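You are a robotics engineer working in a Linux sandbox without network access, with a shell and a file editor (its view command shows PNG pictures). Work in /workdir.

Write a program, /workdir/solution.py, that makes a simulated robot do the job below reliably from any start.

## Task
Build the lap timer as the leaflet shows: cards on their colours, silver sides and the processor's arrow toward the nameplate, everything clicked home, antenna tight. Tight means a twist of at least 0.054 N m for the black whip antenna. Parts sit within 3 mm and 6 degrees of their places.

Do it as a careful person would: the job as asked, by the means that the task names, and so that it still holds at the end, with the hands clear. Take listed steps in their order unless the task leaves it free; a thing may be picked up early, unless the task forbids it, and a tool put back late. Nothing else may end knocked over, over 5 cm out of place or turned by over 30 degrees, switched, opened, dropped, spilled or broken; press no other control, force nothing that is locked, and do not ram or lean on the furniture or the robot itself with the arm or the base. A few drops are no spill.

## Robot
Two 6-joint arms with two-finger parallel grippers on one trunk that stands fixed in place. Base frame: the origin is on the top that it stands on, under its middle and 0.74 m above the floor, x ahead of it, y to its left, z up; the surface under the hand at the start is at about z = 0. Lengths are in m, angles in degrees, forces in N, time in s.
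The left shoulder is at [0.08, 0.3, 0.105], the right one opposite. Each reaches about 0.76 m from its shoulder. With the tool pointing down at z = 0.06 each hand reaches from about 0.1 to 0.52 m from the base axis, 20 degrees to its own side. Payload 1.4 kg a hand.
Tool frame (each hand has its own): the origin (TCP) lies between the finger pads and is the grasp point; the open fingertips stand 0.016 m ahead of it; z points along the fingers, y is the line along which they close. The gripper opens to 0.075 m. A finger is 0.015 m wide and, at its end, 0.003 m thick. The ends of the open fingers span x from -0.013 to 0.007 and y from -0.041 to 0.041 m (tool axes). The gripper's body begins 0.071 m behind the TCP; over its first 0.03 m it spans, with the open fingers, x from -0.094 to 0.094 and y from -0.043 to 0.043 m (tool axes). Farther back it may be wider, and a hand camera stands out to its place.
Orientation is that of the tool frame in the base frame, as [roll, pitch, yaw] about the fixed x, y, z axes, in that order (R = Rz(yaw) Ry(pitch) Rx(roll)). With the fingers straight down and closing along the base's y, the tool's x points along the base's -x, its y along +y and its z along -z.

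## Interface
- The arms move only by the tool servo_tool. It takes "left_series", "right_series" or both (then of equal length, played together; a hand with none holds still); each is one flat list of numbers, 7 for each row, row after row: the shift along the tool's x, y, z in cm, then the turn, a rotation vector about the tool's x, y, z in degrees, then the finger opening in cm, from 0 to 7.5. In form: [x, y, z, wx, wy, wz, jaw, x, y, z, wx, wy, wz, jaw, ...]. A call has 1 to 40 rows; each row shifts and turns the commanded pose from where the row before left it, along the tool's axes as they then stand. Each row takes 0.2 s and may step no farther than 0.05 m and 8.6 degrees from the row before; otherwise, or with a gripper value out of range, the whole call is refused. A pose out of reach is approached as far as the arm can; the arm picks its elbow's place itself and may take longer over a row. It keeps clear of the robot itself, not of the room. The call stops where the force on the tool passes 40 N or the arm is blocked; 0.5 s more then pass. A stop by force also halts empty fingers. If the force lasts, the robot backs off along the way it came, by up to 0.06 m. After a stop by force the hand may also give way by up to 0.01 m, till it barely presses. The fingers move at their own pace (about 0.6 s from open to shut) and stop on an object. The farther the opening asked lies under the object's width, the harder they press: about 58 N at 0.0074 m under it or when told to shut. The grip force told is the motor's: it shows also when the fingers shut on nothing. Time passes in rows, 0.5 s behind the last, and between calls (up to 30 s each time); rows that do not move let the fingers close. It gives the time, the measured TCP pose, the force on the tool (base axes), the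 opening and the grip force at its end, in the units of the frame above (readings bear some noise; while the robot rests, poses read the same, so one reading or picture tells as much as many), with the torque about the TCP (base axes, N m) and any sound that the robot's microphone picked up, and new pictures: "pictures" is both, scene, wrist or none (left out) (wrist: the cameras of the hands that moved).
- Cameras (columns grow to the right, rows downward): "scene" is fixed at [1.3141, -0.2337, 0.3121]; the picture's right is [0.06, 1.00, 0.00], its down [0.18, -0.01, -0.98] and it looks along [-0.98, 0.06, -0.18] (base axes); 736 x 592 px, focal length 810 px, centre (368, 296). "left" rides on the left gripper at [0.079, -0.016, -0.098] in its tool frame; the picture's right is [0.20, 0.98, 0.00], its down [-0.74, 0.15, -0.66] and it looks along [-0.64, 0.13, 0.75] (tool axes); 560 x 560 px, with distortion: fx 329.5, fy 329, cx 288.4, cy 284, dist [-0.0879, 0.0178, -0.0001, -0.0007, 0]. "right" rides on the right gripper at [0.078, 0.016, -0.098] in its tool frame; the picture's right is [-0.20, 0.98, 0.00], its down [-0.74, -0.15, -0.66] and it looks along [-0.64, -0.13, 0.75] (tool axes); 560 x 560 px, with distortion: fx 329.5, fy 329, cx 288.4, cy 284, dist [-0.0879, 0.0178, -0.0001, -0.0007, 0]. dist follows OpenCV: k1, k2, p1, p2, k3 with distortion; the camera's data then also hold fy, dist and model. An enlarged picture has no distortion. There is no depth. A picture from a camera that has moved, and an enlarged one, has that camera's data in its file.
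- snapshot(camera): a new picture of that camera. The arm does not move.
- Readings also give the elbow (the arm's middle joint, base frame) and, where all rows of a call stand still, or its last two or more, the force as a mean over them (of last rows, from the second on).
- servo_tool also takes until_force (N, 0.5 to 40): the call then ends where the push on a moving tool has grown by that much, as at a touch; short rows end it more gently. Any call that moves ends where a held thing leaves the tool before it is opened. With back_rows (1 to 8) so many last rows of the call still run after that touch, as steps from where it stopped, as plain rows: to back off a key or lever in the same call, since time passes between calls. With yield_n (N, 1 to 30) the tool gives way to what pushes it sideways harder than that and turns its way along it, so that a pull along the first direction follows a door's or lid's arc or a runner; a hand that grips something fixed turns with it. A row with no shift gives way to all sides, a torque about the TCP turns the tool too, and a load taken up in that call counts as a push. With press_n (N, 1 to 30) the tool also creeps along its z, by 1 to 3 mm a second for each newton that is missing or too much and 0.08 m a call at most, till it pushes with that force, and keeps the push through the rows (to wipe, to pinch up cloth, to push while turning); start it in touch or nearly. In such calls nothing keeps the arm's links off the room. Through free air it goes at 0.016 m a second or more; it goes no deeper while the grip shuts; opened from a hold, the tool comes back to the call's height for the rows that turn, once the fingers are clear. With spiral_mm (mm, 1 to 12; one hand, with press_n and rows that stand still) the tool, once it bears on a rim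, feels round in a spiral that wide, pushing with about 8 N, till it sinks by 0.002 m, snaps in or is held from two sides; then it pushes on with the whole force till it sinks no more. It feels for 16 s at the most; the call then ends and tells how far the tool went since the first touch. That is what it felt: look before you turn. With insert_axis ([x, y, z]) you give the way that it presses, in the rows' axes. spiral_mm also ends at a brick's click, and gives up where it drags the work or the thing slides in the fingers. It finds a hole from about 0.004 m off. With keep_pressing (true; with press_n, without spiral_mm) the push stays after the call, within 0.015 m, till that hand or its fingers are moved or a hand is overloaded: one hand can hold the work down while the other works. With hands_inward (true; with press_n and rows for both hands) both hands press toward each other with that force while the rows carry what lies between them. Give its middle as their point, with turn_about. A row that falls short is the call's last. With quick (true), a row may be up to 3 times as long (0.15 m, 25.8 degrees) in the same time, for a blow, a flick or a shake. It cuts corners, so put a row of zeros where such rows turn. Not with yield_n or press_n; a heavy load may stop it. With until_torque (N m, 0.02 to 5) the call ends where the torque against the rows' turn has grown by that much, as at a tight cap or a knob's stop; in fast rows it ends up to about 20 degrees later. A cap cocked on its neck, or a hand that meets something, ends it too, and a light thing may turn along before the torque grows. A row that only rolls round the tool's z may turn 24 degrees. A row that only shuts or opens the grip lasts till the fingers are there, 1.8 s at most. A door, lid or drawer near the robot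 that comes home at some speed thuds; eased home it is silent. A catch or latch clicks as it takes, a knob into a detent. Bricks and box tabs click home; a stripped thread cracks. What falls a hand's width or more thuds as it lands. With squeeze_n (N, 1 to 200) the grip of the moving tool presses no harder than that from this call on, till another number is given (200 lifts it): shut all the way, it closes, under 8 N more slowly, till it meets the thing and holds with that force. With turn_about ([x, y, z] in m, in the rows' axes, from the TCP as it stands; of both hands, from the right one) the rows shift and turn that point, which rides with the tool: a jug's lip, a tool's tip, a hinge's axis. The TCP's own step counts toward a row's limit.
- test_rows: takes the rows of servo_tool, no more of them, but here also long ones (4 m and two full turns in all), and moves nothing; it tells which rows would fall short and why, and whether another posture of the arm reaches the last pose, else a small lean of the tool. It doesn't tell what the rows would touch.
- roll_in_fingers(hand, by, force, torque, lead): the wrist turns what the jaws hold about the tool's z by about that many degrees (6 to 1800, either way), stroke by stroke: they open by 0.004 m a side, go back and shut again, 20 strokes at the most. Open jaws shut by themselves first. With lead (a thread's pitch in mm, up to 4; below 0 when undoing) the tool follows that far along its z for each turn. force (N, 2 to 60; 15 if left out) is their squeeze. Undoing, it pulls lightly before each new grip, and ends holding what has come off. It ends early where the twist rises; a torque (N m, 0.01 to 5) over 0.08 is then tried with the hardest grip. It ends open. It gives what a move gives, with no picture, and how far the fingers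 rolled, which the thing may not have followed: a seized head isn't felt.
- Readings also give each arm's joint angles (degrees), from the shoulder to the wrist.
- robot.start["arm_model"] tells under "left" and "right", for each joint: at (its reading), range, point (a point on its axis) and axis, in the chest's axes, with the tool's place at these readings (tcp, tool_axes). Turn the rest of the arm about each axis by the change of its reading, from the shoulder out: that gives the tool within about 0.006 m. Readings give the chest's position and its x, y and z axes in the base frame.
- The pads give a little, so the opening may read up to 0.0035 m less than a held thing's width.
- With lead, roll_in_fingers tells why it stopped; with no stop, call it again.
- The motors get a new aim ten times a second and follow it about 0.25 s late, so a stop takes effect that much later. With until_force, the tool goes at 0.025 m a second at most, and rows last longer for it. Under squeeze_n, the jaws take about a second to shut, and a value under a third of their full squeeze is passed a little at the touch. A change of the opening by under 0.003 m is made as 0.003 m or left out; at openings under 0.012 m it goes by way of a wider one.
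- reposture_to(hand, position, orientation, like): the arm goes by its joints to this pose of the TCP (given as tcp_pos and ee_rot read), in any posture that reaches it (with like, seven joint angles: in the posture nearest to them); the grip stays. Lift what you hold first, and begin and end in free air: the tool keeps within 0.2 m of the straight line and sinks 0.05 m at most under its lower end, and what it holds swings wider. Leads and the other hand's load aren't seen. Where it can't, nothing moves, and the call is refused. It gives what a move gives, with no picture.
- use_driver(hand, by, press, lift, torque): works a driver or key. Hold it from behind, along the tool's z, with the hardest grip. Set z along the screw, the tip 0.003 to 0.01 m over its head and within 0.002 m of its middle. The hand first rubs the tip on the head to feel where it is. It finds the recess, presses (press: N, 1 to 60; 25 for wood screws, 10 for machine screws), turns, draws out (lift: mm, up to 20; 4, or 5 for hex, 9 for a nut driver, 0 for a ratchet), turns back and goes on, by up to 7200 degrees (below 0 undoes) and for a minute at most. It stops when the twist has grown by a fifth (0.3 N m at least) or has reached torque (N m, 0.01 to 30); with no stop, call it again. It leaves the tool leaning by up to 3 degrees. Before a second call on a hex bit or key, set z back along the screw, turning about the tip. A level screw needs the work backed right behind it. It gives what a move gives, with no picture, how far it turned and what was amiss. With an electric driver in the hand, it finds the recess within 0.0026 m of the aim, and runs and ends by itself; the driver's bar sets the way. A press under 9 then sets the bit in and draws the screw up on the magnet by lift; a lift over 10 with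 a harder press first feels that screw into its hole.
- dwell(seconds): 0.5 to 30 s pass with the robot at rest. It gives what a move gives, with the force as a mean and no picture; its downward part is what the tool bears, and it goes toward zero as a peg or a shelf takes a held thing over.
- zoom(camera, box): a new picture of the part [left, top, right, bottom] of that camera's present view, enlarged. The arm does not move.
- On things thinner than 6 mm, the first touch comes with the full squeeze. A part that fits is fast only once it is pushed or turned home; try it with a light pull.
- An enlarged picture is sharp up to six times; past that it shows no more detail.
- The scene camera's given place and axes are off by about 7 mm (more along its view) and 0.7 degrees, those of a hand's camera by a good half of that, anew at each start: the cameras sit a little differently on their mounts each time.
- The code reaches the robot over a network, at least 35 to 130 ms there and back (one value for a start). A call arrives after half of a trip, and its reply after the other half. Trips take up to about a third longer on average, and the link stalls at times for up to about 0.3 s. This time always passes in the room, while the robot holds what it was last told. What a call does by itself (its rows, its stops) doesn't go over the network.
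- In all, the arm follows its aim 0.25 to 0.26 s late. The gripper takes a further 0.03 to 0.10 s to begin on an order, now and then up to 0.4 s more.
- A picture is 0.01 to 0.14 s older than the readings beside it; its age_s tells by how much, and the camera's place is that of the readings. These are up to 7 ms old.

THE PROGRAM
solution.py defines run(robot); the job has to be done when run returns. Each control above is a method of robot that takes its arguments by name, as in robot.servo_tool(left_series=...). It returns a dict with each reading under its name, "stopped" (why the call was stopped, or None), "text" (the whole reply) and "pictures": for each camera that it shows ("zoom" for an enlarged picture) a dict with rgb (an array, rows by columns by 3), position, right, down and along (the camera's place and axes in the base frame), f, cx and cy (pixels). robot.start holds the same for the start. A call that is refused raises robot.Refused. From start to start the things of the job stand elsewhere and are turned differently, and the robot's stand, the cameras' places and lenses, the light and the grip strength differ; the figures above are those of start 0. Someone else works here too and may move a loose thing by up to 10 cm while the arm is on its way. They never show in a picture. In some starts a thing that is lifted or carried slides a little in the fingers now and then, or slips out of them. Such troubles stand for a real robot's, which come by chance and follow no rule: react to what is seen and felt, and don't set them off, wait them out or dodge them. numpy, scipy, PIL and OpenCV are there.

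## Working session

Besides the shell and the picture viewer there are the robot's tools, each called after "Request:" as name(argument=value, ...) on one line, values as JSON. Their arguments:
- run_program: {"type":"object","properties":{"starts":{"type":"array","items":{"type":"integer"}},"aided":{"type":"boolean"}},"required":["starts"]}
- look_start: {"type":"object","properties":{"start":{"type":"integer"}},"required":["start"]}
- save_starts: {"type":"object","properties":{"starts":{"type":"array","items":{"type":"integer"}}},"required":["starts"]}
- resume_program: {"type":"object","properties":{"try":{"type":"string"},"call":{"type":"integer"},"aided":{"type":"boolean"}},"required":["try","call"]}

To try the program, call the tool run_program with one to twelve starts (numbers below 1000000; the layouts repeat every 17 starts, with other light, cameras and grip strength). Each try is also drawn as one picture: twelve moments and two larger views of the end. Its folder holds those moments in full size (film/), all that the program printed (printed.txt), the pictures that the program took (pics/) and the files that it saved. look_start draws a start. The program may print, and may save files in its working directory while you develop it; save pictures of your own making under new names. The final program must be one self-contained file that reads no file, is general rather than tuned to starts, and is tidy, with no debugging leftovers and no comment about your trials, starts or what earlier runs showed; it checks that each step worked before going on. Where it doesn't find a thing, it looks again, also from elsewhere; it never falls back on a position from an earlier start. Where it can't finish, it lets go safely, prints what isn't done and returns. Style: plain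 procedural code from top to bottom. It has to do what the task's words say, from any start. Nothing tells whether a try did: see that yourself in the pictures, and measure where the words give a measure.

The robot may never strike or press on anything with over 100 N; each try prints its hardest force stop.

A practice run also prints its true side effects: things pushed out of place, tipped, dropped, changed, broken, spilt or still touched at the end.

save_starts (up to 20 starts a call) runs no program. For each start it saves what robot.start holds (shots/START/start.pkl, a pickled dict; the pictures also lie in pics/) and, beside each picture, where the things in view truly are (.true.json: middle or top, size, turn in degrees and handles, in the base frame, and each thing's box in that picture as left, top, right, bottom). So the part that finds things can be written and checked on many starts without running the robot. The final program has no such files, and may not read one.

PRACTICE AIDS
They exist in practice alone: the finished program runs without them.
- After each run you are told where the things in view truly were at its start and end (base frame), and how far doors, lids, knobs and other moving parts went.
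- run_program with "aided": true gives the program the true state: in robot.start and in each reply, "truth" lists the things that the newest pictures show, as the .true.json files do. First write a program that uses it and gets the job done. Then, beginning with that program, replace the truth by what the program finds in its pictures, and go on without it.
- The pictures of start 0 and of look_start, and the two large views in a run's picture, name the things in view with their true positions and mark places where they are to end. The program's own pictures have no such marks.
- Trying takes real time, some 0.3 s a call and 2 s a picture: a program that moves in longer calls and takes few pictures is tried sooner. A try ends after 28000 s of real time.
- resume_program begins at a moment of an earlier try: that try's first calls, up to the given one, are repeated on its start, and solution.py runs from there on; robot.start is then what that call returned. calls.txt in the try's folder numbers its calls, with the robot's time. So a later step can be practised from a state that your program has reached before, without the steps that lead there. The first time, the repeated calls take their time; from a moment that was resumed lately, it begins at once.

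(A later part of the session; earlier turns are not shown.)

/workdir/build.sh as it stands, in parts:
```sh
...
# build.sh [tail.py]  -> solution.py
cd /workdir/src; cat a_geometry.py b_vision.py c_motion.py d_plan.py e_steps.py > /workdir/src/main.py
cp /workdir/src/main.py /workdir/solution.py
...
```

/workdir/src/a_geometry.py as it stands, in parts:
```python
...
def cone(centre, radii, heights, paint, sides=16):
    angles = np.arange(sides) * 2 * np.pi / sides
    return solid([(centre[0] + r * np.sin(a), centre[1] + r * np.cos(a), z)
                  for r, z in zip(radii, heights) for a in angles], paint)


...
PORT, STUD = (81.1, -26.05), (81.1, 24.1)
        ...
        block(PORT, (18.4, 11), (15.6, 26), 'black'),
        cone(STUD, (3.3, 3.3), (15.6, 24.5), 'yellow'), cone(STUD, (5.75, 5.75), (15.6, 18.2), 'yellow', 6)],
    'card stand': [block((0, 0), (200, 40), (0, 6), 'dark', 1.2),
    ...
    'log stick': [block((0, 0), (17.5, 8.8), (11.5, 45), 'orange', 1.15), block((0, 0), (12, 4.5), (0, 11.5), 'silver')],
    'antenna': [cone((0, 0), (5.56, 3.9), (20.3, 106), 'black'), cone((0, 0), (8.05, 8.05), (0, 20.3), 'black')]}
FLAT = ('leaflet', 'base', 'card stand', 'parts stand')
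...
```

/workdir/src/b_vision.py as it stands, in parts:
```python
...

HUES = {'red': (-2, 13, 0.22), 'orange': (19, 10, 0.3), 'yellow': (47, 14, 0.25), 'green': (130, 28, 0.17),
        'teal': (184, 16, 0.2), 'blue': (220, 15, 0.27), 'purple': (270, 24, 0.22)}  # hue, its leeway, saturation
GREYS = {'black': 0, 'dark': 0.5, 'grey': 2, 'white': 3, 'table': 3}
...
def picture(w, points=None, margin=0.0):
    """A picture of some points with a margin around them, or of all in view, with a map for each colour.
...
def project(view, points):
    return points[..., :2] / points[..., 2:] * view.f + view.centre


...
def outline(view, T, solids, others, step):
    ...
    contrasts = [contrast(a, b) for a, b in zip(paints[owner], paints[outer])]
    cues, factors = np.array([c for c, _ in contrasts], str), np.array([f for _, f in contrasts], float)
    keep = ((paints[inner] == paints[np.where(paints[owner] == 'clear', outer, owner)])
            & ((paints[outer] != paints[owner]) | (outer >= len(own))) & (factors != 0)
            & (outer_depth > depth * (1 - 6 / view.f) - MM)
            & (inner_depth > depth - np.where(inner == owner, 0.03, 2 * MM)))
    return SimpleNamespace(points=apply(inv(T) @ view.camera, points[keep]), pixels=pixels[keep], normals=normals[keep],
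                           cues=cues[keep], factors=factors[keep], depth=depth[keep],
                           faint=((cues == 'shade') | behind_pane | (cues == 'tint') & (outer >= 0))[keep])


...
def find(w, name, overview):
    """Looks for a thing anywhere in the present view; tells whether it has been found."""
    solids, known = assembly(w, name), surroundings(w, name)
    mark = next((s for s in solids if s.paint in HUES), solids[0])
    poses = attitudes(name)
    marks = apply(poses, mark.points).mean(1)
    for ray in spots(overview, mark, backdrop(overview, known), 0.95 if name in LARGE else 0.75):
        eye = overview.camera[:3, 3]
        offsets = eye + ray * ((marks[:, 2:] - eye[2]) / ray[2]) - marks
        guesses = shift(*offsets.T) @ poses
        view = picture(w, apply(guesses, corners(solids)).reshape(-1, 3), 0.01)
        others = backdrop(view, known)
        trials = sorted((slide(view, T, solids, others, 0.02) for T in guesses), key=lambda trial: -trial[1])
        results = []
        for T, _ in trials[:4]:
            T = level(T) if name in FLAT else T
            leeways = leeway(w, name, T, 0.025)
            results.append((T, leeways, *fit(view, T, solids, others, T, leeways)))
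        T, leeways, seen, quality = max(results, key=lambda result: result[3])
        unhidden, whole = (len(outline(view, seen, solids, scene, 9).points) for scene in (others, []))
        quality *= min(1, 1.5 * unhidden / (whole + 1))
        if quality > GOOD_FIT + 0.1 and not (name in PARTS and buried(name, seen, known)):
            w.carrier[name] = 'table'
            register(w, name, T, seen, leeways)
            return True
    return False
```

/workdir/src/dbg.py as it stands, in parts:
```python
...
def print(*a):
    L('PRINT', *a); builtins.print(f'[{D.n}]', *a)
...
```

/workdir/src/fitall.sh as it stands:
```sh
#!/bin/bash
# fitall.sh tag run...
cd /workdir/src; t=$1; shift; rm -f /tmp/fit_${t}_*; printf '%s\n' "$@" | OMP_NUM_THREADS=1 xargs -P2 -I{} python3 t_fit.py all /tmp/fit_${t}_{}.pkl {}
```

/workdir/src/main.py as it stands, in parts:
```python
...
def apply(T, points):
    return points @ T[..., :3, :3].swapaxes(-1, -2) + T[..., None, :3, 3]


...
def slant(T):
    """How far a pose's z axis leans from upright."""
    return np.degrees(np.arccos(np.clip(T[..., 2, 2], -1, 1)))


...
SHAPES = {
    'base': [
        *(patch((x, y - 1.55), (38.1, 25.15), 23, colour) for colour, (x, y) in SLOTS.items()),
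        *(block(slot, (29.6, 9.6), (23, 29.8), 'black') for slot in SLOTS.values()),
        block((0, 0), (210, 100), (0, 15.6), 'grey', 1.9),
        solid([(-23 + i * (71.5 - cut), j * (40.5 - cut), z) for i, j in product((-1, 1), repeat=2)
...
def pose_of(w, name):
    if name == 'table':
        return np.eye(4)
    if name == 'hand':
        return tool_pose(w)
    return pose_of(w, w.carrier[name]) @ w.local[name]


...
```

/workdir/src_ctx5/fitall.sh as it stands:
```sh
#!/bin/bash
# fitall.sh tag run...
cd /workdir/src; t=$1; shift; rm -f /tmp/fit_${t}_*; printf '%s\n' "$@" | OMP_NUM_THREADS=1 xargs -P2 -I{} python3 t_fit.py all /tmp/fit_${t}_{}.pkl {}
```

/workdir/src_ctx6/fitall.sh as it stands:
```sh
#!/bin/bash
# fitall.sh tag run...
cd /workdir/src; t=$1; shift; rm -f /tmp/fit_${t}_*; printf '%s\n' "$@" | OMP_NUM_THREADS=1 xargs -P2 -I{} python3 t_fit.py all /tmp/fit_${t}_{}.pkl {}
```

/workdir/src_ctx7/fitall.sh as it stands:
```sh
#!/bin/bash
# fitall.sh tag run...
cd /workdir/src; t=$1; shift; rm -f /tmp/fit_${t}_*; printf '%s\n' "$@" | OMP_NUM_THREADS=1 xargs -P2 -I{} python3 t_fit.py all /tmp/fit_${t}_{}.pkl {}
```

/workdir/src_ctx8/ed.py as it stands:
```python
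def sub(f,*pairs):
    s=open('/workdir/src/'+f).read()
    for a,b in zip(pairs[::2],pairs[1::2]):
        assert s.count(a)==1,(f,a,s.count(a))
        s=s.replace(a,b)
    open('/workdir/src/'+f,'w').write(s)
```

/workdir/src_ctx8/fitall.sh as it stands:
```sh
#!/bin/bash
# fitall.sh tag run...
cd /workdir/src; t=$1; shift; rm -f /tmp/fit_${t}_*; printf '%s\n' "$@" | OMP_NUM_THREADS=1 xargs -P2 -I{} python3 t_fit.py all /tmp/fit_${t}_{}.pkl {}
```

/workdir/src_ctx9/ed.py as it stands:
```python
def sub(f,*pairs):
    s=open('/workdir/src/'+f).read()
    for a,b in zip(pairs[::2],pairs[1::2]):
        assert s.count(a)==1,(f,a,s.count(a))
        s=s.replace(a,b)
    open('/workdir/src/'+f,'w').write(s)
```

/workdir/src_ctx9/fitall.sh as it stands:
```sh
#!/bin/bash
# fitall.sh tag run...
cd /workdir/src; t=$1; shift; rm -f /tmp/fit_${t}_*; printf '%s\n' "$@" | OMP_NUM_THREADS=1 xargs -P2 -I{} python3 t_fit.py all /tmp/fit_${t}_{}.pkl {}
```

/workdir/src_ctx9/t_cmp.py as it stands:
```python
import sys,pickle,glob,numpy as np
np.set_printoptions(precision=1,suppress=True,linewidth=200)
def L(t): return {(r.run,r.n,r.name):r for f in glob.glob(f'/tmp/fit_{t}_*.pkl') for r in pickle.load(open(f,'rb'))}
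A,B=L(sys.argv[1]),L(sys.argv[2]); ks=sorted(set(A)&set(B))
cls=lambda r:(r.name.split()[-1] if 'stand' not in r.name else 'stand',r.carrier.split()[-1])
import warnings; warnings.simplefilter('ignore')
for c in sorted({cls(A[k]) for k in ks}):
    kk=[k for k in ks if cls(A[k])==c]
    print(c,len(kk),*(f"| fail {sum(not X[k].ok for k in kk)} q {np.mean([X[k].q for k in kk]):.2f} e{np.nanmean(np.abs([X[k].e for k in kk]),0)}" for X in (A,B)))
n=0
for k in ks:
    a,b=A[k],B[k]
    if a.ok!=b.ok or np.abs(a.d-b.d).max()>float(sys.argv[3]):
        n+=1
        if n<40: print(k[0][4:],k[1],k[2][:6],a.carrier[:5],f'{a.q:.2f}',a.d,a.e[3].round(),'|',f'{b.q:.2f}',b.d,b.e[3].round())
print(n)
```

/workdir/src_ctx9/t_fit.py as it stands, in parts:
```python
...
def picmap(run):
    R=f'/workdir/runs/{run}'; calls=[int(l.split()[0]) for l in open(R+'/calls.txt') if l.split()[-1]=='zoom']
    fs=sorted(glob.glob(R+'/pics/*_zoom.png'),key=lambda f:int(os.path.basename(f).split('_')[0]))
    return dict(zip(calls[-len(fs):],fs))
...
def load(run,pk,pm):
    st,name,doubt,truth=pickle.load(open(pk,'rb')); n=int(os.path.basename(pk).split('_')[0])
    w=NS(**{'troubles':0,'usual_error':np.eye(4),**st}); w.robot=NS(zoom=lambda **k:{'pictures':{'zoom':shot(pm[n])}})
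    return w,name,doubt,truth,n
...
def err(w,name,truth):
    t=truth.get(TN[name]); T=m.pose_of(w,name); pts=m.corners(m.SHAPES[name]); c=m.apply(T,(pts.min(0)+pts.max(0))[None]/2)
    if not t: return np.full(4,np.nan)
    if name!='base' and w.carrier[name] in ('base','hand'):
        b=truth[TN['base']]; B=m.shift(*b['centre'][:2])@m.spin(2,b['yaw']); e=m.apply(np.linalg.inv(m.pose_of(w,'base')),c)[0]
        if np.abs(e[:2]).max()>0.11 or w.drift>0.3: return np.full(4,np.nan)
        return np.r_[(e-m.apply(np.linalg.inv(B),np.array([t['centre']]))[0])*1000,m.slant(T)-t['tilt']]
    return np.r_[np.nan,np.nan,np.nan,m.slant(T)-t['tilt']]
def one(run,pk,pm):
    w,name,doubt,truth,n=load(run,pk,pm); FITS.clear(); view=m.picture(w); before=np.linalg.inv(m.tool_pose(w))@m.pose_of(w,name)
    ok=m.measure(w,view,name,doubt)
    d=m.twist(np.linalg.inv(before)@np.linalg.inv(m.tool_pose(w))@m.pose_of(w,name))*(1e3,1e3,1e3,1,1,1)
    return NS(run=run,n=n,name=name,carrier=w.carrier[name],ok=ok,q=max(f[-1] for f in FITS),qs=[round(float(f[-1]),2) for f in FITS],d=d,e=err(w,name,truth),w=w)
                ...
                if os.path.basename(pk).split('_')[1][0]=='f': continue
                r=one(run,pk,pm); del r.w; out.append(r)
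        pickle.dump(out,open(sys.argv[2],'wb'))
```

View /workdir/pics/m.png

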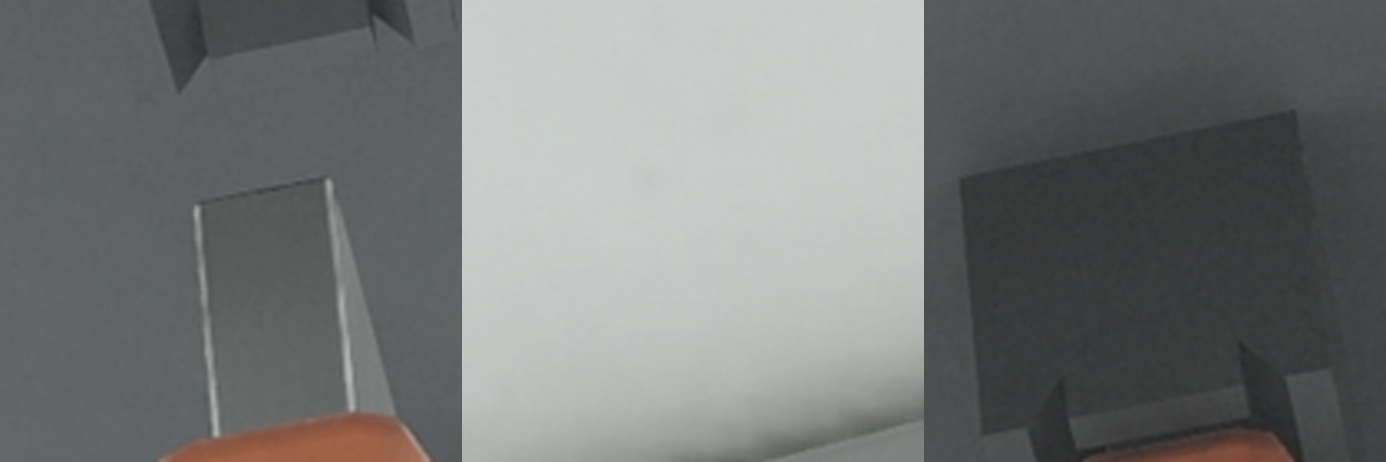

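```bash
cd /workdir/src; python3 -c "
import cv2,numpy as np,t_fit
pm=t_fit.picmap('036_start88')
ims=[]
for f,b in ((pm[373],(190,10,330,150)),(pm[379],(180,10,320,150)),(pm[365],(200,20,340,160))):
    im=cv2.imread(f); ims.append(cv2.resize(np.clip((im[b[1]:b[3],b[0]:b[2]]/255.)**0.6*255,0,255).astype(np.uint8),None,fx=3.3,fy=3.3,interpolation=cv2.INTER_CUBIC))
cv2.imwrite('../pics/m.png',np.hstack(ims))"; (time ./fitall.sh A 036_start88 036_start90 036_start71 036_start80 036_start73 036_start85 036_start86 036_start87 036_start89 036_start91 036_start92 036_start94) 2>&1 | tail -3
```

```text
real	6m43.552s
user	12m27.544s
sys	0m2.564s
```

View /workdir/pics/m.png

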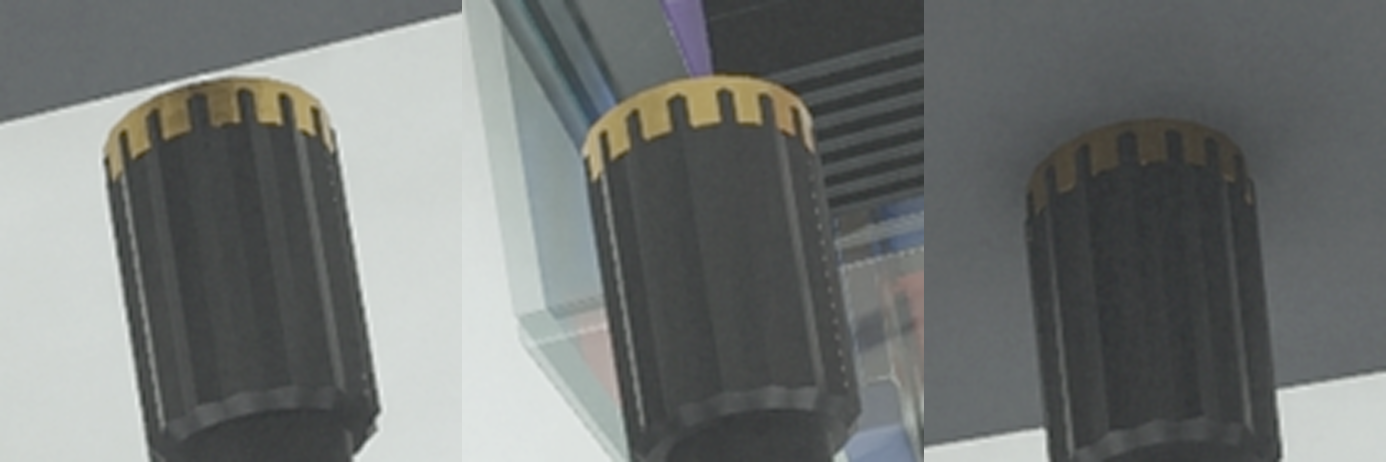

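```bash
cd /workdir; cp -r src src_ctx10; cd src; PYTHONPATH=. python3 - <<'E'
from ed import sub
sub('a_geometry.py', """cone((0, 0), (8.05, 8.05), (0, 20.3), 'black')]}""", """cone((0, 0), (8.05, 8.05), (2.8, 20.3), 'black'),
                cone((0, 0), (7.9, 7.9), (0, 2.8), 'yellow')]}""")
sub('b_vision.py', """mark = next((s for s in solids if s.paint in HUES), solids[0])""", """mark = next((s for s in solids if s.paint in HUES and np.ptp(s.points, axis=0).max() > 0.02), solids[0])""")
sub('t_fit.py', """                r=one(run,pk,pm); del r.w""", """                if os.environ.get('ONLY','') not in os.path.basename(pk): continue
                r=one(run,pk,pm); del r.w""")
E
cd ..; ./build.sh dbg.py; cd src; time ONLY=antenna ./fitall.sh B 036_start88 036_start90 036_start71 036_start80 036_start73 036_start85 036_start86 036_start87 036_start89 036_start91 036_start92 036_start94; python3 t_cmp.py A B 1.5; python3 t_fit.py one 036_start88 365 373 379 381:ant 397:ant 496
```

```text
1707 /workdir/solution.py
('antenna', 'base') 36 | fail 0 q 0.78 e[0.5 0.6 1.1 0.7] | fail 0 q 0.72 e[0.7 0.5 1.  0.7]
('antenna', 'hand') 120 | fail 2 q 0.67 e[0.9 0.7 1.8 0.7] | fail 1 q 0.63 e[1.  0.7 1.  0.7]
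('antenna', 'stand') 42 | fail 0 q 0.79 e[nan nan nan 0.6] | fail 0 q 0.69 e[nan nan nan 0.6]
start71 397 antenn parts 0.79 [-0.  -0.   1.2  0.1 -0.1  0. ] 0.0 | 0.63 [ 0.4 -0.1 -0.4  0.1 -0.1  0. ] 0.0
start71 430 antenn base 0.68 [ 0.1  0.1  1.2 -0.1 -0.3  0. ] 0.0 | 0.79 [-0.6  0.6  3.3 -1.5 -1.5  0.5] 2.0
start80 432 antenn parts 0.74 [-0.2 -0.1 -0.1 -0.   0.6 -0. ] 1.0 | 0.72 [ 0.2 -0.2  3.3  0.4  1.9 -0.1] 2.0
start80 462 antenn base 0.73 [-0.4 -0.2  1.8 -0.2 -0.2  0. ] 0.0 | 0.67 [ 1.4 -0.6  6.4  0.3  1.1  0.2] 1.0
start85 438 antenn base 0.70 [ 0.5  0.   1.  -0.2 -0.7 -0. ] 1.0 | 0.77 [-1.   0.3  5.2 -0.1 -1.9 -1.4] 2.0
start87 457 antenn hand 0.60 [ 0.9  0.1 -2.5 -0.2  0.7  0. ] nan | 0.55 [ 0.3  0.3 -0.8 -0.2  0.1  0. ] nan
start87 480 antenn base 0.72 [ 0.5  0.1  1.1  0.1 -0.7  0. ] 1.0 | 0.79 [-0.7  0.3  4.8 -0.3 -1.7  1.4] 2.0
start88 365 antenn parts 0.87 [ 0.4 -0.2  2.3 -0.1  0.4 -0.1] 0.0 | 0.72 [ 0.6 -0.2  0.8 -0.   0.4 -0.1] 0.0
start88 381 antenn hand 0.49 [-0.4  0.3  2.7  0.   0.1  0. ] 1.0 | 0.59 [-0.4  0.3 -0.6  0.1  0.1  0. ] 1.0
start88 383 antenn hand 0.52 [-0.  0.  0.  0.  0. -0.] -1.0 | 0.57 [ 0.3 -0.1 -2.9 -0.  -0.2  0. ] -1.0
start88 385 antenn hand 0.48 [ 0. -0. -0.  0.  0. -0.] -1.0 | 0.51 [ 0.1 -0.1 -2.9  0.  -0.1  0. ] -1.0
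start88 387 antenn hand 0.51 [ 0.  0.  0. -0.  0. -0.] -1.0 | 0.54 [ 0.8 -0.2 -2.5 -0.  -0.6  0. ] -0.0
start88 390 antenn hand 0.51 [ 0. -0.  0. -0.  0. -0.] -1.0 | 0.53 [-0.3 -0.  -3.3  0.1  0.1  0. ] -1.0
start88 392 antenn hand 0.50 [ 0.  0. -0. -0.  0.  0.] -1.0 | 0.56 [ 0.2 -0.1 -2.8  0.  -0.2  0. ] -0.0
start88 394 antenn hand 0.52 [ 0. -0.  0.  0.  0. -0.] -1.0 | 0.52 [ 0.4 -0.1 -2.7  0.  -0.3  0. ] -1.0
start88 397 antenn hand 0.51 [ 0. -0.  0.  0. -0.  0.] 0.0 | 0.52 [ 0.1  0.1 -3.3  0.1 -0.2  0. ] 0.0
start88 401 antenn hand 0.49 [ 0. -0.  0.  0.  0. -0.] 0.0 | 0.54 [-0.2  0.1 -3.6  0.1  0.1 -0. ] 0.0
start88 406 antenn hand 0.61 [-0.  0. -0.  0.  0.  0.] 0.0 | 0.67 [ 2.5 -0.3 -2.   0.1  0.1  0. ] 0.0
start88 408 antenn hand 0.55 [-0. -0.  0.  0.  0.  0.] 0.0 | 0.65 [ 0.5  0.1 -3.4  0.1 -0.4  0. ] 0.0
start88 410 antenn hand 0.50 [ 0.  0. -0.  0.  0. -0.] 0.0 | 0.56 [-0.   0.1 -3.1  0.1 -0.1  0. ] 0.0
start88 412 antenn hand 0.50 [ 0.  0. -0.  0.  0. -0.] 0.0 | 0.56 [ 0.2  0.1 -3.4  0.1 -0.2  0. ] 0.0
start88 415 antenn hand 0.51 [ 0.  0.  0.  0. -0.  0.] 0.0 | 0.50 [ 0.3 -0.1 -3.4  0.   0.   0. ] 0.0
start88 419 antenn hand 0.48 [-0. -0.  0.  0.  0. -0.] 1.0 | 0.48 [ 0.2  0.2 -3.5  0.1 -0.1 -0. ] 1.0
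start88 451 antenn hand 0.69 [ 1.  -0.1  0.1  0.  -0.5 -0. ] 0.0 | 0.71 [ 2.8 -0.4 -1.9 -0.1  0.3 -0. ] -1.0
start88 453 antenn hand 0.62 [ 0.  0.  0. -0. -0. -0.] 0.0 | 0.73 [ 2.4 -0.3 -1.8 -0.1  0.5  0. ] 0.0
start88 455 antenn hand 0.58 [-0.  0.  0.  0. -0. -0.] 0.0 | 0.61 [ 0.1  0.  -2.8 -0.1  0.1  0. ] 0.0
start88 457 antenn hand 0.48 [-0.  0.  0.  0. -0.  0.] 0.0 | 0.51 [ 0.4 -0.1 -3.  -0.  -0.2  0. ] 0.0
start88 459 antenn hand 0.46 [ 0. -0. -0.  0. -0.  0.] 0.0 | 0.53 [ 0.2  0.  -2.7  0.  -0.1  0. ] 0.0
start88 462 antenn hand 0.51 [ 0.  0. -0. -0.  0. -0.] 0.0 | 0.55 [-0.1  0.1 -3.3  0.1 -0.1  0. ] 0.0
start88 466 antenn hand 0.44 [ 0.  0. -0.  0. -0.  0.] 1.0 | 0.49 [ 0.1  0.2 -3.3  0.1 -0.2  0. ] 0.0
start88 471 antenn hand 0.74 [ 0.  0. -0.  0. -0.  0.] 0.0 | 0.72 [ 0.8 -0.  -2.9  0.1 -0.5 -0. ] 1.0
start88 473 antenn hand 0.69 [ 0. -0. -0. -0. -0.  0.] 0.0 | 0.73 [ 0.9 -0.  -2.9  0.1 -0.6  0. ] 1.0
start88 475 antenn hand 0.58 [ 0.  0.  0. -0. -0. -0.] 0.0 | 0.63 [ 0.7  0.  -2.9  0.1 -0.5  0. ] 0.0
start88 477 antenn hand 0.61 [-0.  0.  0. -0. -0.  0.] 0.0 | 0.62 [ 3.3 -0.4 -1.1  0.1 -0.4 -0. ] 0.0
start88 479 antenn hand 0.44 [ 0. -0.  0.  0. -0. -0.] 0.0 | 0.50 [ 0.3 -0.  -2.8 -0.  -0.2  0. ] 0.0
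start88 481 antenn hand 0.49 [ 0. -0.  0.  0. -0. -0.] 0.0 | 0.55 [ 0.2  0.  -2.8 -0.  -0.1  0. ] 0.0
start88 483 antenn hand 0.55 [ 0.  0. -0.  0.  0. -0.] 0.0 | 0.62 [-2.2  0.3 -4.3  0.  -0.3  0. ] 0.0
start88 486 antenn hand 0.49 [-0.  0. -0.  0. -0. -0.] 0.0 | 0.51 [-0.7  0.1 -3.5  0.1  0.4 -0. ] 0.0
start88 490 antenn hand 0.45 [ 0.  0. -0. -0.  0. -0.] 1.0 | 0.47 [ 0.1  0.3 -3.   0.1 -0.1 -0. ] 0.0
44
365 antenna parts stand True [0.71, 0.72] [ 0.6 -0.2  0.8 -0.   0.4 -0.1] [nan nan nan 0.4]
373 antenna hand True [0.8, 0.8, 0.84, 0.81] [ 0.5 -0.7  0.2  0.2 -0.7  0. ] [nan nan nan nan]
379 antenna hand True [0.7, 0.7, 0.74, 0.64] [ 0. -0. -0. -0. -0. -0.] [ 1.7 -0.9  0.8  1.2]
381 antenna hand True [0.56, 0.56, 0.54, 0.55, 0.59, 0.54, 0.58, 0.3, 0.3, 0.19, 0.14] [-0.4  0.3 -0.6  0.1  0.1  0. ] [ 0.9 -0.2  0.4  0.8]
397 antenna hand True [0.38, 0.51, 0.49, 0.45, 0.52, 0.32, 0.49, 0.17, 0.31, 0.13, 0.23] [ 0.1  0.1 -3.3  0.1 -0.2  0. ] [ 0.8  0.1 -0.1  0.2]
496 antenna base True [0.67, 0.66] [ 0.4 -0.1  1.2 -0.   0.3 -0. ] [ 0.6  1.  -1.6  0.3]
real	0m28.628s
user	0m52.585s
sys	0m0.657s
```

View /workdir/pics/m.png

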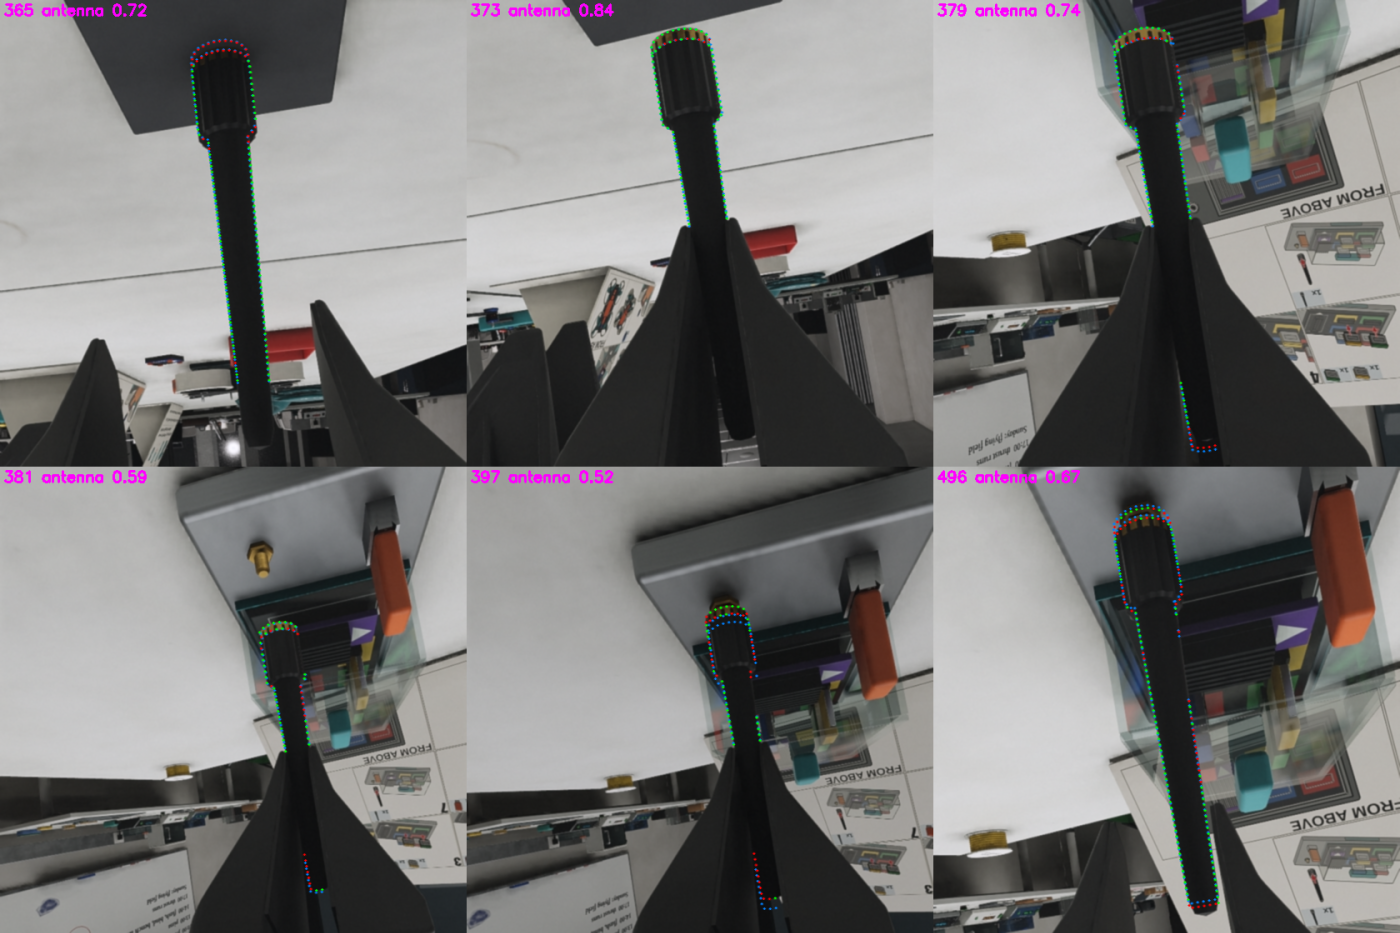

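```bash
cd /workdir/src; PYTHONPATH=. python3 - <<'E'
from ed import sub
sub('t_fit.py', """    return np.r_[np.nan,np.nan,np.nan,m.slant(T)-t['tilt']]""", """    return np.r_[np.nan,np.nan,(c[0,2]-t['centre'][2])*1000 if name=='antenna' else np.nan,m.slant(T)-t['tilt']]""",
"TN={", """if os.environ.get('RING'):
    p,h=os.environ['RING'].split(); h=float(h)
    m.SHAPES['antenna'][1:]=[m.cone((0,0),(8.05,8.05),(h,20.3),'black'),m.cone((0,0),(7.9,7.9),(0,h),p)] if h else [m.cone((0,0),(8.05,8.05),(0,20.3),'black')]
TN={""")
E
RUNS="036_start88 036_start90 036_start71 036_start80 036_start73 036_start85 036_start86 036_start87 036_start89 036_start91 036_start92 036_start94 $(cd ../runs; ls -d 035_*)"
RING="x 0" ONLY=antenna ./fitall.sh A $RUNS;  RING="yellow 2.8" ONLY=antenna ./fitall.sh B $RUNS; RING="gold 2.8" ONLY=antenna ./fitall.sh C $RUNS; RING="grey 2.8" ONLY=antenna ./fitall.sh D $RUNS; for t in B C D; do python3 t_cmp.py A $t 100; done
```

```text
('antenna', 'base') 67 | fail 0 q 0.78 e[0.6 0.6 1.  0.6] | fail 0 q 0.72 e[0.7 0.6 1.  0.7]
('antenna', 'hand') 212 | fail 2 q 0.69 e[0.9 0.7 1.3 0.8] | fail 1 q 0.65 e[1.  0.7 0.8 0.8]
('antenna', 'stand') 87 | fail 0 q 0.80 e[nan nan 0.4 0.6] | fail 0 q 0.69 e[nan nan 0.5 0.6]
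('antenna', 'table') 15 | fail 0 q 0.88 e[nan nan 1.3 1.2] | fail 0 q 0.86 e[nan nan 1.1 1. ]
start88 490 antenn hand 0.45 [ 0.  0. -0. -0.  0. -0.] 1.0 | 0.47 [ 0.1  0.3 -3.   0.1 -0.1 -0. ] 0.0
1
('antenna', 'base') 67 | fail 0 q 0.78 e[0.6 0.6 1.  0.6] | fail 0 q 0.75 e[0.6 0.6 1.1 0.7]
('antenna', 'hand') 212 | fail 2 q 0.69 e[0.9 0.7 1.3 0.8] | fail 1 q 0.66 e[1.  0.7 1.2 0.8]
('antenna', 'stand') 87 | fail 0 q 0.80 e[nan nan 0.4 0.6] | fail 0 q 0.76 e[nan nan 0.4 0.6]
('antenna', 'table') 15 | fail 0 q 0.88 e[nan nan 1.3 1.2] | fail 0 q 0.88 e[nan nan 1.2 1. ]
start88 490 antenn hand 0.45 [ 0.  0. -0. -0.  0. -0.] 1.0 | 0.49 [ 1.3  0.3 -2.1  0.  -0.9  0. ] 1.0
1
('antenna', 'base') 67 | fail 0 q 0.78 e[0.6 0.6 1.  0.6] | fail 0 q 0.75 e[0.6 0.6 1.2 0.5]
('antenna', 'hand') 212 | fail 2 q 0.69 e[0.9 0.7 1.3 0.8] | fail 9 q 0.65 e[1.  0.7 1.  0.8]
('antenna', 'stand') 87 | fail 0 q 0.80 e[nan nan 0.4 0.6] | fail 0 q 0.71 e[nan nan 0.4 0.6]
('antenna', 'table') 15 | fail 0 q 0.88 e[nan nan 1.3 1.2] | fail 0 q 0.86 e[nan nan 1.2 1. ]
start68 394 antenn hand 0.60 [ 0.8 -0.3 -2.  -0.5  0.9  0. ] nan | 0.54 [0. 0. 0. 0. 0. 0.] nan
start84 430 antenn hand 0.66 [-1.   1.2 -1.  -1.1  0.2  0.1] nan | 0.54 [-0.  0. -0.  0. -0.  0.] nan
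start93 471 antenn hand 0.57 [-0.5  0.9 -0.4 -0.1  0.3  0. ] nan | 0.50 [-0. -0. -0.  0. -0.  0.] nan
start88 419 antenn hand 0.48 [-0. -0.  0.  0.  0. -0.] 1.0 | 0.45 [0. 0. 0. 0. 0. 0.] 1.0
start88 457 antenn hand 0.48 [-0.  0.  0.  0. -0.  0.] 0.0 | 0.43 [ 0.  0.  0. -0. -0.  0.] 0.0
start88 466 antenn hand 0.44 [ 0.  0. -0.  0. -0.  0.] 1.0 | 0.45 [ 0.  0. -0.  0. -0.  0.] 1.0
start88 491 antenn hand 0.50 [ 0.4  0.3 -2.4  0.2 -0.6  0. ] 1.0 | 0.46 [-0. -0. -0.  0.  0.  0.] 1.0
7
```

```bash
cd /workdir/src; python3 - <<'E'
import t_fit,glob,numpy as np,cv2,main as m
ims=[]
for run in ['036_start88','036_start71','036_start80','036_start85','036_start87','036_start92']:
    pm=t_fit.picmap(run)
    pk=sorted(glob.glob(f'/workdir/runs/{run}/st/*_antenna.pkl'))[0]
    w,name,doubt,truth,n=t_fit.load(run,pk,pm); v=m.picture(w)
    c=m.project(v,m.apply(np.linalg.inv(v.camera)@m.pose_of(w,name),np.array([[0,0,0.003]])))[0].astype(int)
    x,y=np.clip(c,60,500)
    rgb=v.rgb[y-60:y+60,x-60:x+60]; hsv=cv2.cvtColor(rgb,cv2.COLOR_RGB2HSV); sat=np.ptp(rgb,axis=2)/(rgb.max(2)+20)
    k=np.unravel_index(np.argsort(-sat.ravel())[:120],sat.shape); print(run,n,np.median(hsv[k][:,0]),np.median(sat[k]),np.median(rgb[k],0),np.median(sat))
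    ims.append(np.vstack([np.clip((rgb[...,::-1]/255)**0.6*255,0,255),np.dstack([v.maps['yellow'][y-60:y+60,x-60:x+60]*255]*3)]))
cv2.imwrite('../pics/m.png',cv2.resize(np.hstack(ims).astype(np.uint8),None,fx=1.9,fy=1.9))
E
```

```text
036_start88 365 34.758278 0.21552132 [33.  28.2 21.3] 0.036546737
036_start71 393 35.79178 0.26251346 [38.1 31.9 22.8] 0.046752334
036_start80 432 38.233337 0.32738507 [56.5 47.7 30.6] 0.018765548
036_start85 405 39.329582 0.35522285 [85.1 72.1 46.7] 0.03276585
036_start87 449 39.523506 0.3604784 [70.4 58.7 36.1] 0.041856058
036_start92 455 38.146446 0.3570699 [69.2 56.8 35.6] 0.016540516
```

View /workdir/pics/m.png

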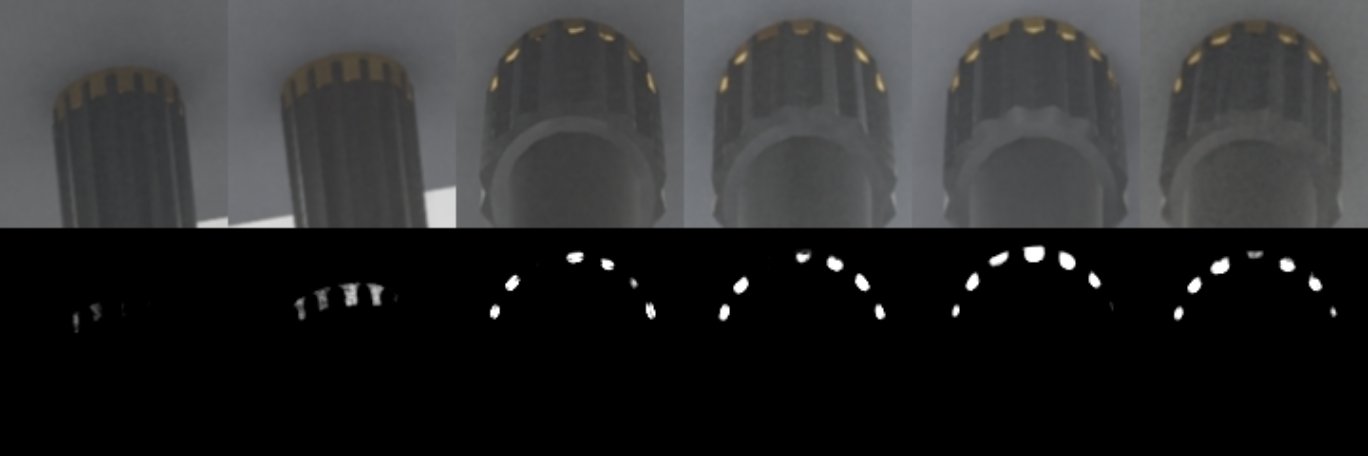

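```bash
cd /workdir/src; PYTHONPATH=. python3 - <<'E'
from ed import sub
sub('a_geometry.py', "cone((0, 0), (7.9, 7.9), (0, 2.8), 'yellow')", "cone((0, 0), (7.9, 7.9), (0, 2.8), 'gold')",
"cone(STUD, (3.3, 3.3), (15.6, 24.5), 'yellow'), cone(STUD, (5.75, 5.75), (15.6, 18.2), 'yellow', 6)", "cone(STUD, (3.3, 3.3), (15.6, 24.5), 'gold'), cone(STUD, (5.75, 5.75), (15.6, 18.2), 'gold', 6)")
sub('b_vision.py', """HUES = {'red': (-2, 13, 0.22), 'orange': (19, 10, 0.3), 'yellow': (47, 14, 0.25), 'green': (130, 28, 0.17),
        'teal': (184, 16, 0.2), 'blue': (220, 15, 0.27), 'purple': (270, 24, 0.22)}  # hue, its leeway, saturation""",
"""# For each colour: its hue, the leeway in that, and its least saturation.
HUES = {'red': (-2, 13, 0.22), 'orange': (19, 10, 0.3), 'gold': (40, 14, 0.16), 'yellow': (47, 14, 0.25),
        'green': (130, 28, 0.17), 'teal': (184, 16, 0.2), 'blue': (220, 15, 0.27), 'purple': (270, 24, 0.22)}""",
"faint=((cues == 'shade') | behind_pane", "faint=(np.isin(cues, ('shade', 'gold')) | behind_pane")
E
cd ..; ./build.sh dbg.py; cd src
RUNS="036_start88 036_start90 036_start71 036_start80 036_start73 036_start85 036_start86 036_start87 036_start89 036_start91 036_start92 036_start94 $(cd ../runs; ls -d 035_*)"
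ONLY=antenna ./fitall.sh B $RUNS; RING="gold 2.4" ONLY=antenna ./fitall.sh C $RUNS; for t in B C; do python3 t_cmp.py A $t 100; done;  python3 t_cmp.py A B 2 | grep -v start88
```

```text
1708 /workdir/solution.py
('antenna', 'base') 67 | fail 0 q 0.78 e[0.6 0.6 1.  0.6] | fail 0 q 0.74 e[0.5 0.5 1.1 0.6]
('antenna', 'hand') 212 | fail 2 q 0.69 e[0.9 0.7 1.3 0.8] | fail 0 q 0.69 e[1.  0.7 0.8 0.8]
('antenna', 'stand') 87 | fail 0 q 0.80 e[nan nan 0.4 0.6] | fail 0 q 0.75 e[nan nan 0.4 0.6]
('antenna', 'table') 15 | fail 0 q 0.88 e[nan nan 1.3 1.2] | fail 0 q 0.88 e[nan nan 1.2 1.1]
start88 389 antenn hand 0.46 [ 0. -0.  0. -0.  0.  0.] -1.0 | 0.53 [-2.1  0.3 -4.5  0.1 -0.5  0. ] -1.0
start88 490 antenn hand 0.45 [ 0.  0. -0. -0.  0. -0.] 1.0 | 0.53 [ 0.6  0.3 -2.6  0.1 -0.4  0. ] 1.0
2
('antenna', 'base') 67 | fail 0 q 0.78 e[0.6 0.6 1.  0.6] | fail 0 q 0.74 e[0.5 0.5 1.  0.6]
('antenna', 'hand') 212 | fail 2 q 0.69 e[0.9 0.7 1.3 0.8] | fail 2 q 0.68 e[1.  0.7 0.9 0.8]
('antenna', 'stand') 87 | fail 0 q 0.80 e[nan nan 0.4 0.6] | fail 0 q 0.74 e[nan nan 0.4 0.6]
('antenna', 'table') 15 | fail 0 q 0.88 e[nan nan 1.3 1.2] | fail 0 q 0.83 e[nan nan 1.2 1.4]
start88 466 antenn hand 0.44 [ 0.  0. -0.  0. -0.  0.] 1.0 | 0.49 [ 0.  0. -0.  0. -0.  0.] 1.0
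start88 490 antenn hand 0.45 [ 0.  0. -0. -0.  0. -0.] 1.0 | 0.50 [ 0.5  0.3 -2.1  0.  -0.4  0. ] 1.0
2
('antenna', 'base') 67 | fail 0 q 0.78 e[0.6 0.6 1.  0.6] | fail 0 q 0.74 e[0.5 0.5 1.1 0.6]
('antenna', 'hand') 212 | fail 2 q 0.69 e[0.9 0.7 1.3 0.8] | fail 0 q 0.69 e[1.  0.7 0.8 0.8]
('antenna', 'stand') 87 | fail 0 q 0.80 e[nan nan 0.4 0.6] | fail 0 q 0.75 e[nan nan 0.4 0.6]
('antenna', 'table') 15 | fail 0 q 0.88 e[nan nan 1.3 1.2] | fail 0 q 0.88 e[nan nan 1.2 1.1]
start68 415 antenn base 0.66 [ 0.6 -0.2  1.2  0.1 -0.6  0. ] 1.0 | 0.83 [-1.1  0.2  6.  -0.  -2.   0.4] 2.0
start71 423 antenn table 0.79 [14.9  4.  12.8  8.8 -9.  15.6] -7.0 | 0.78 [14.6  5.9 14.3 12.4 -6.8 -7.2] -5.0
start71 444 antenn table 0.88 [ 5.7 10.9  4.1 10.2 -4.2 -1.3] 1.0 | 0.88 [ 5.7 11.8  3.9 10.3 -4.6  2.6] 1.0
start79 390 antenn base 0.71 [ 2.   0.2  3.3 -0.9  0.4  0.2] 1.0 | 0.68 [ 1.1 -0.1  0.  -0.4 -0.1  0.1] 0.0
start71 430 antenn base 0.68 [ 0.1  0.1  1.2 -0.1 -0.3  0. ] 0.0 | 0.82 [-0.6  0.6  3.3 -1.5 -1.5  0.6] 2.0
start80 462 antenn base 0.73 [-0.4 -0.2  1.8 -0.2 -0.2  0. ] 0.0 | 0.70 [ 1.2 -0.5  6.3  0.3  1.2 -0.1] 1.0
start90 437 antenn hand 0.60 [ 1.4  0.6 -2.5 -0.2  0.3 -0. ] nan | 0.61 [ 0.2  0.9 -0.4 -0.2  0.2  0. ] nan
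41
```

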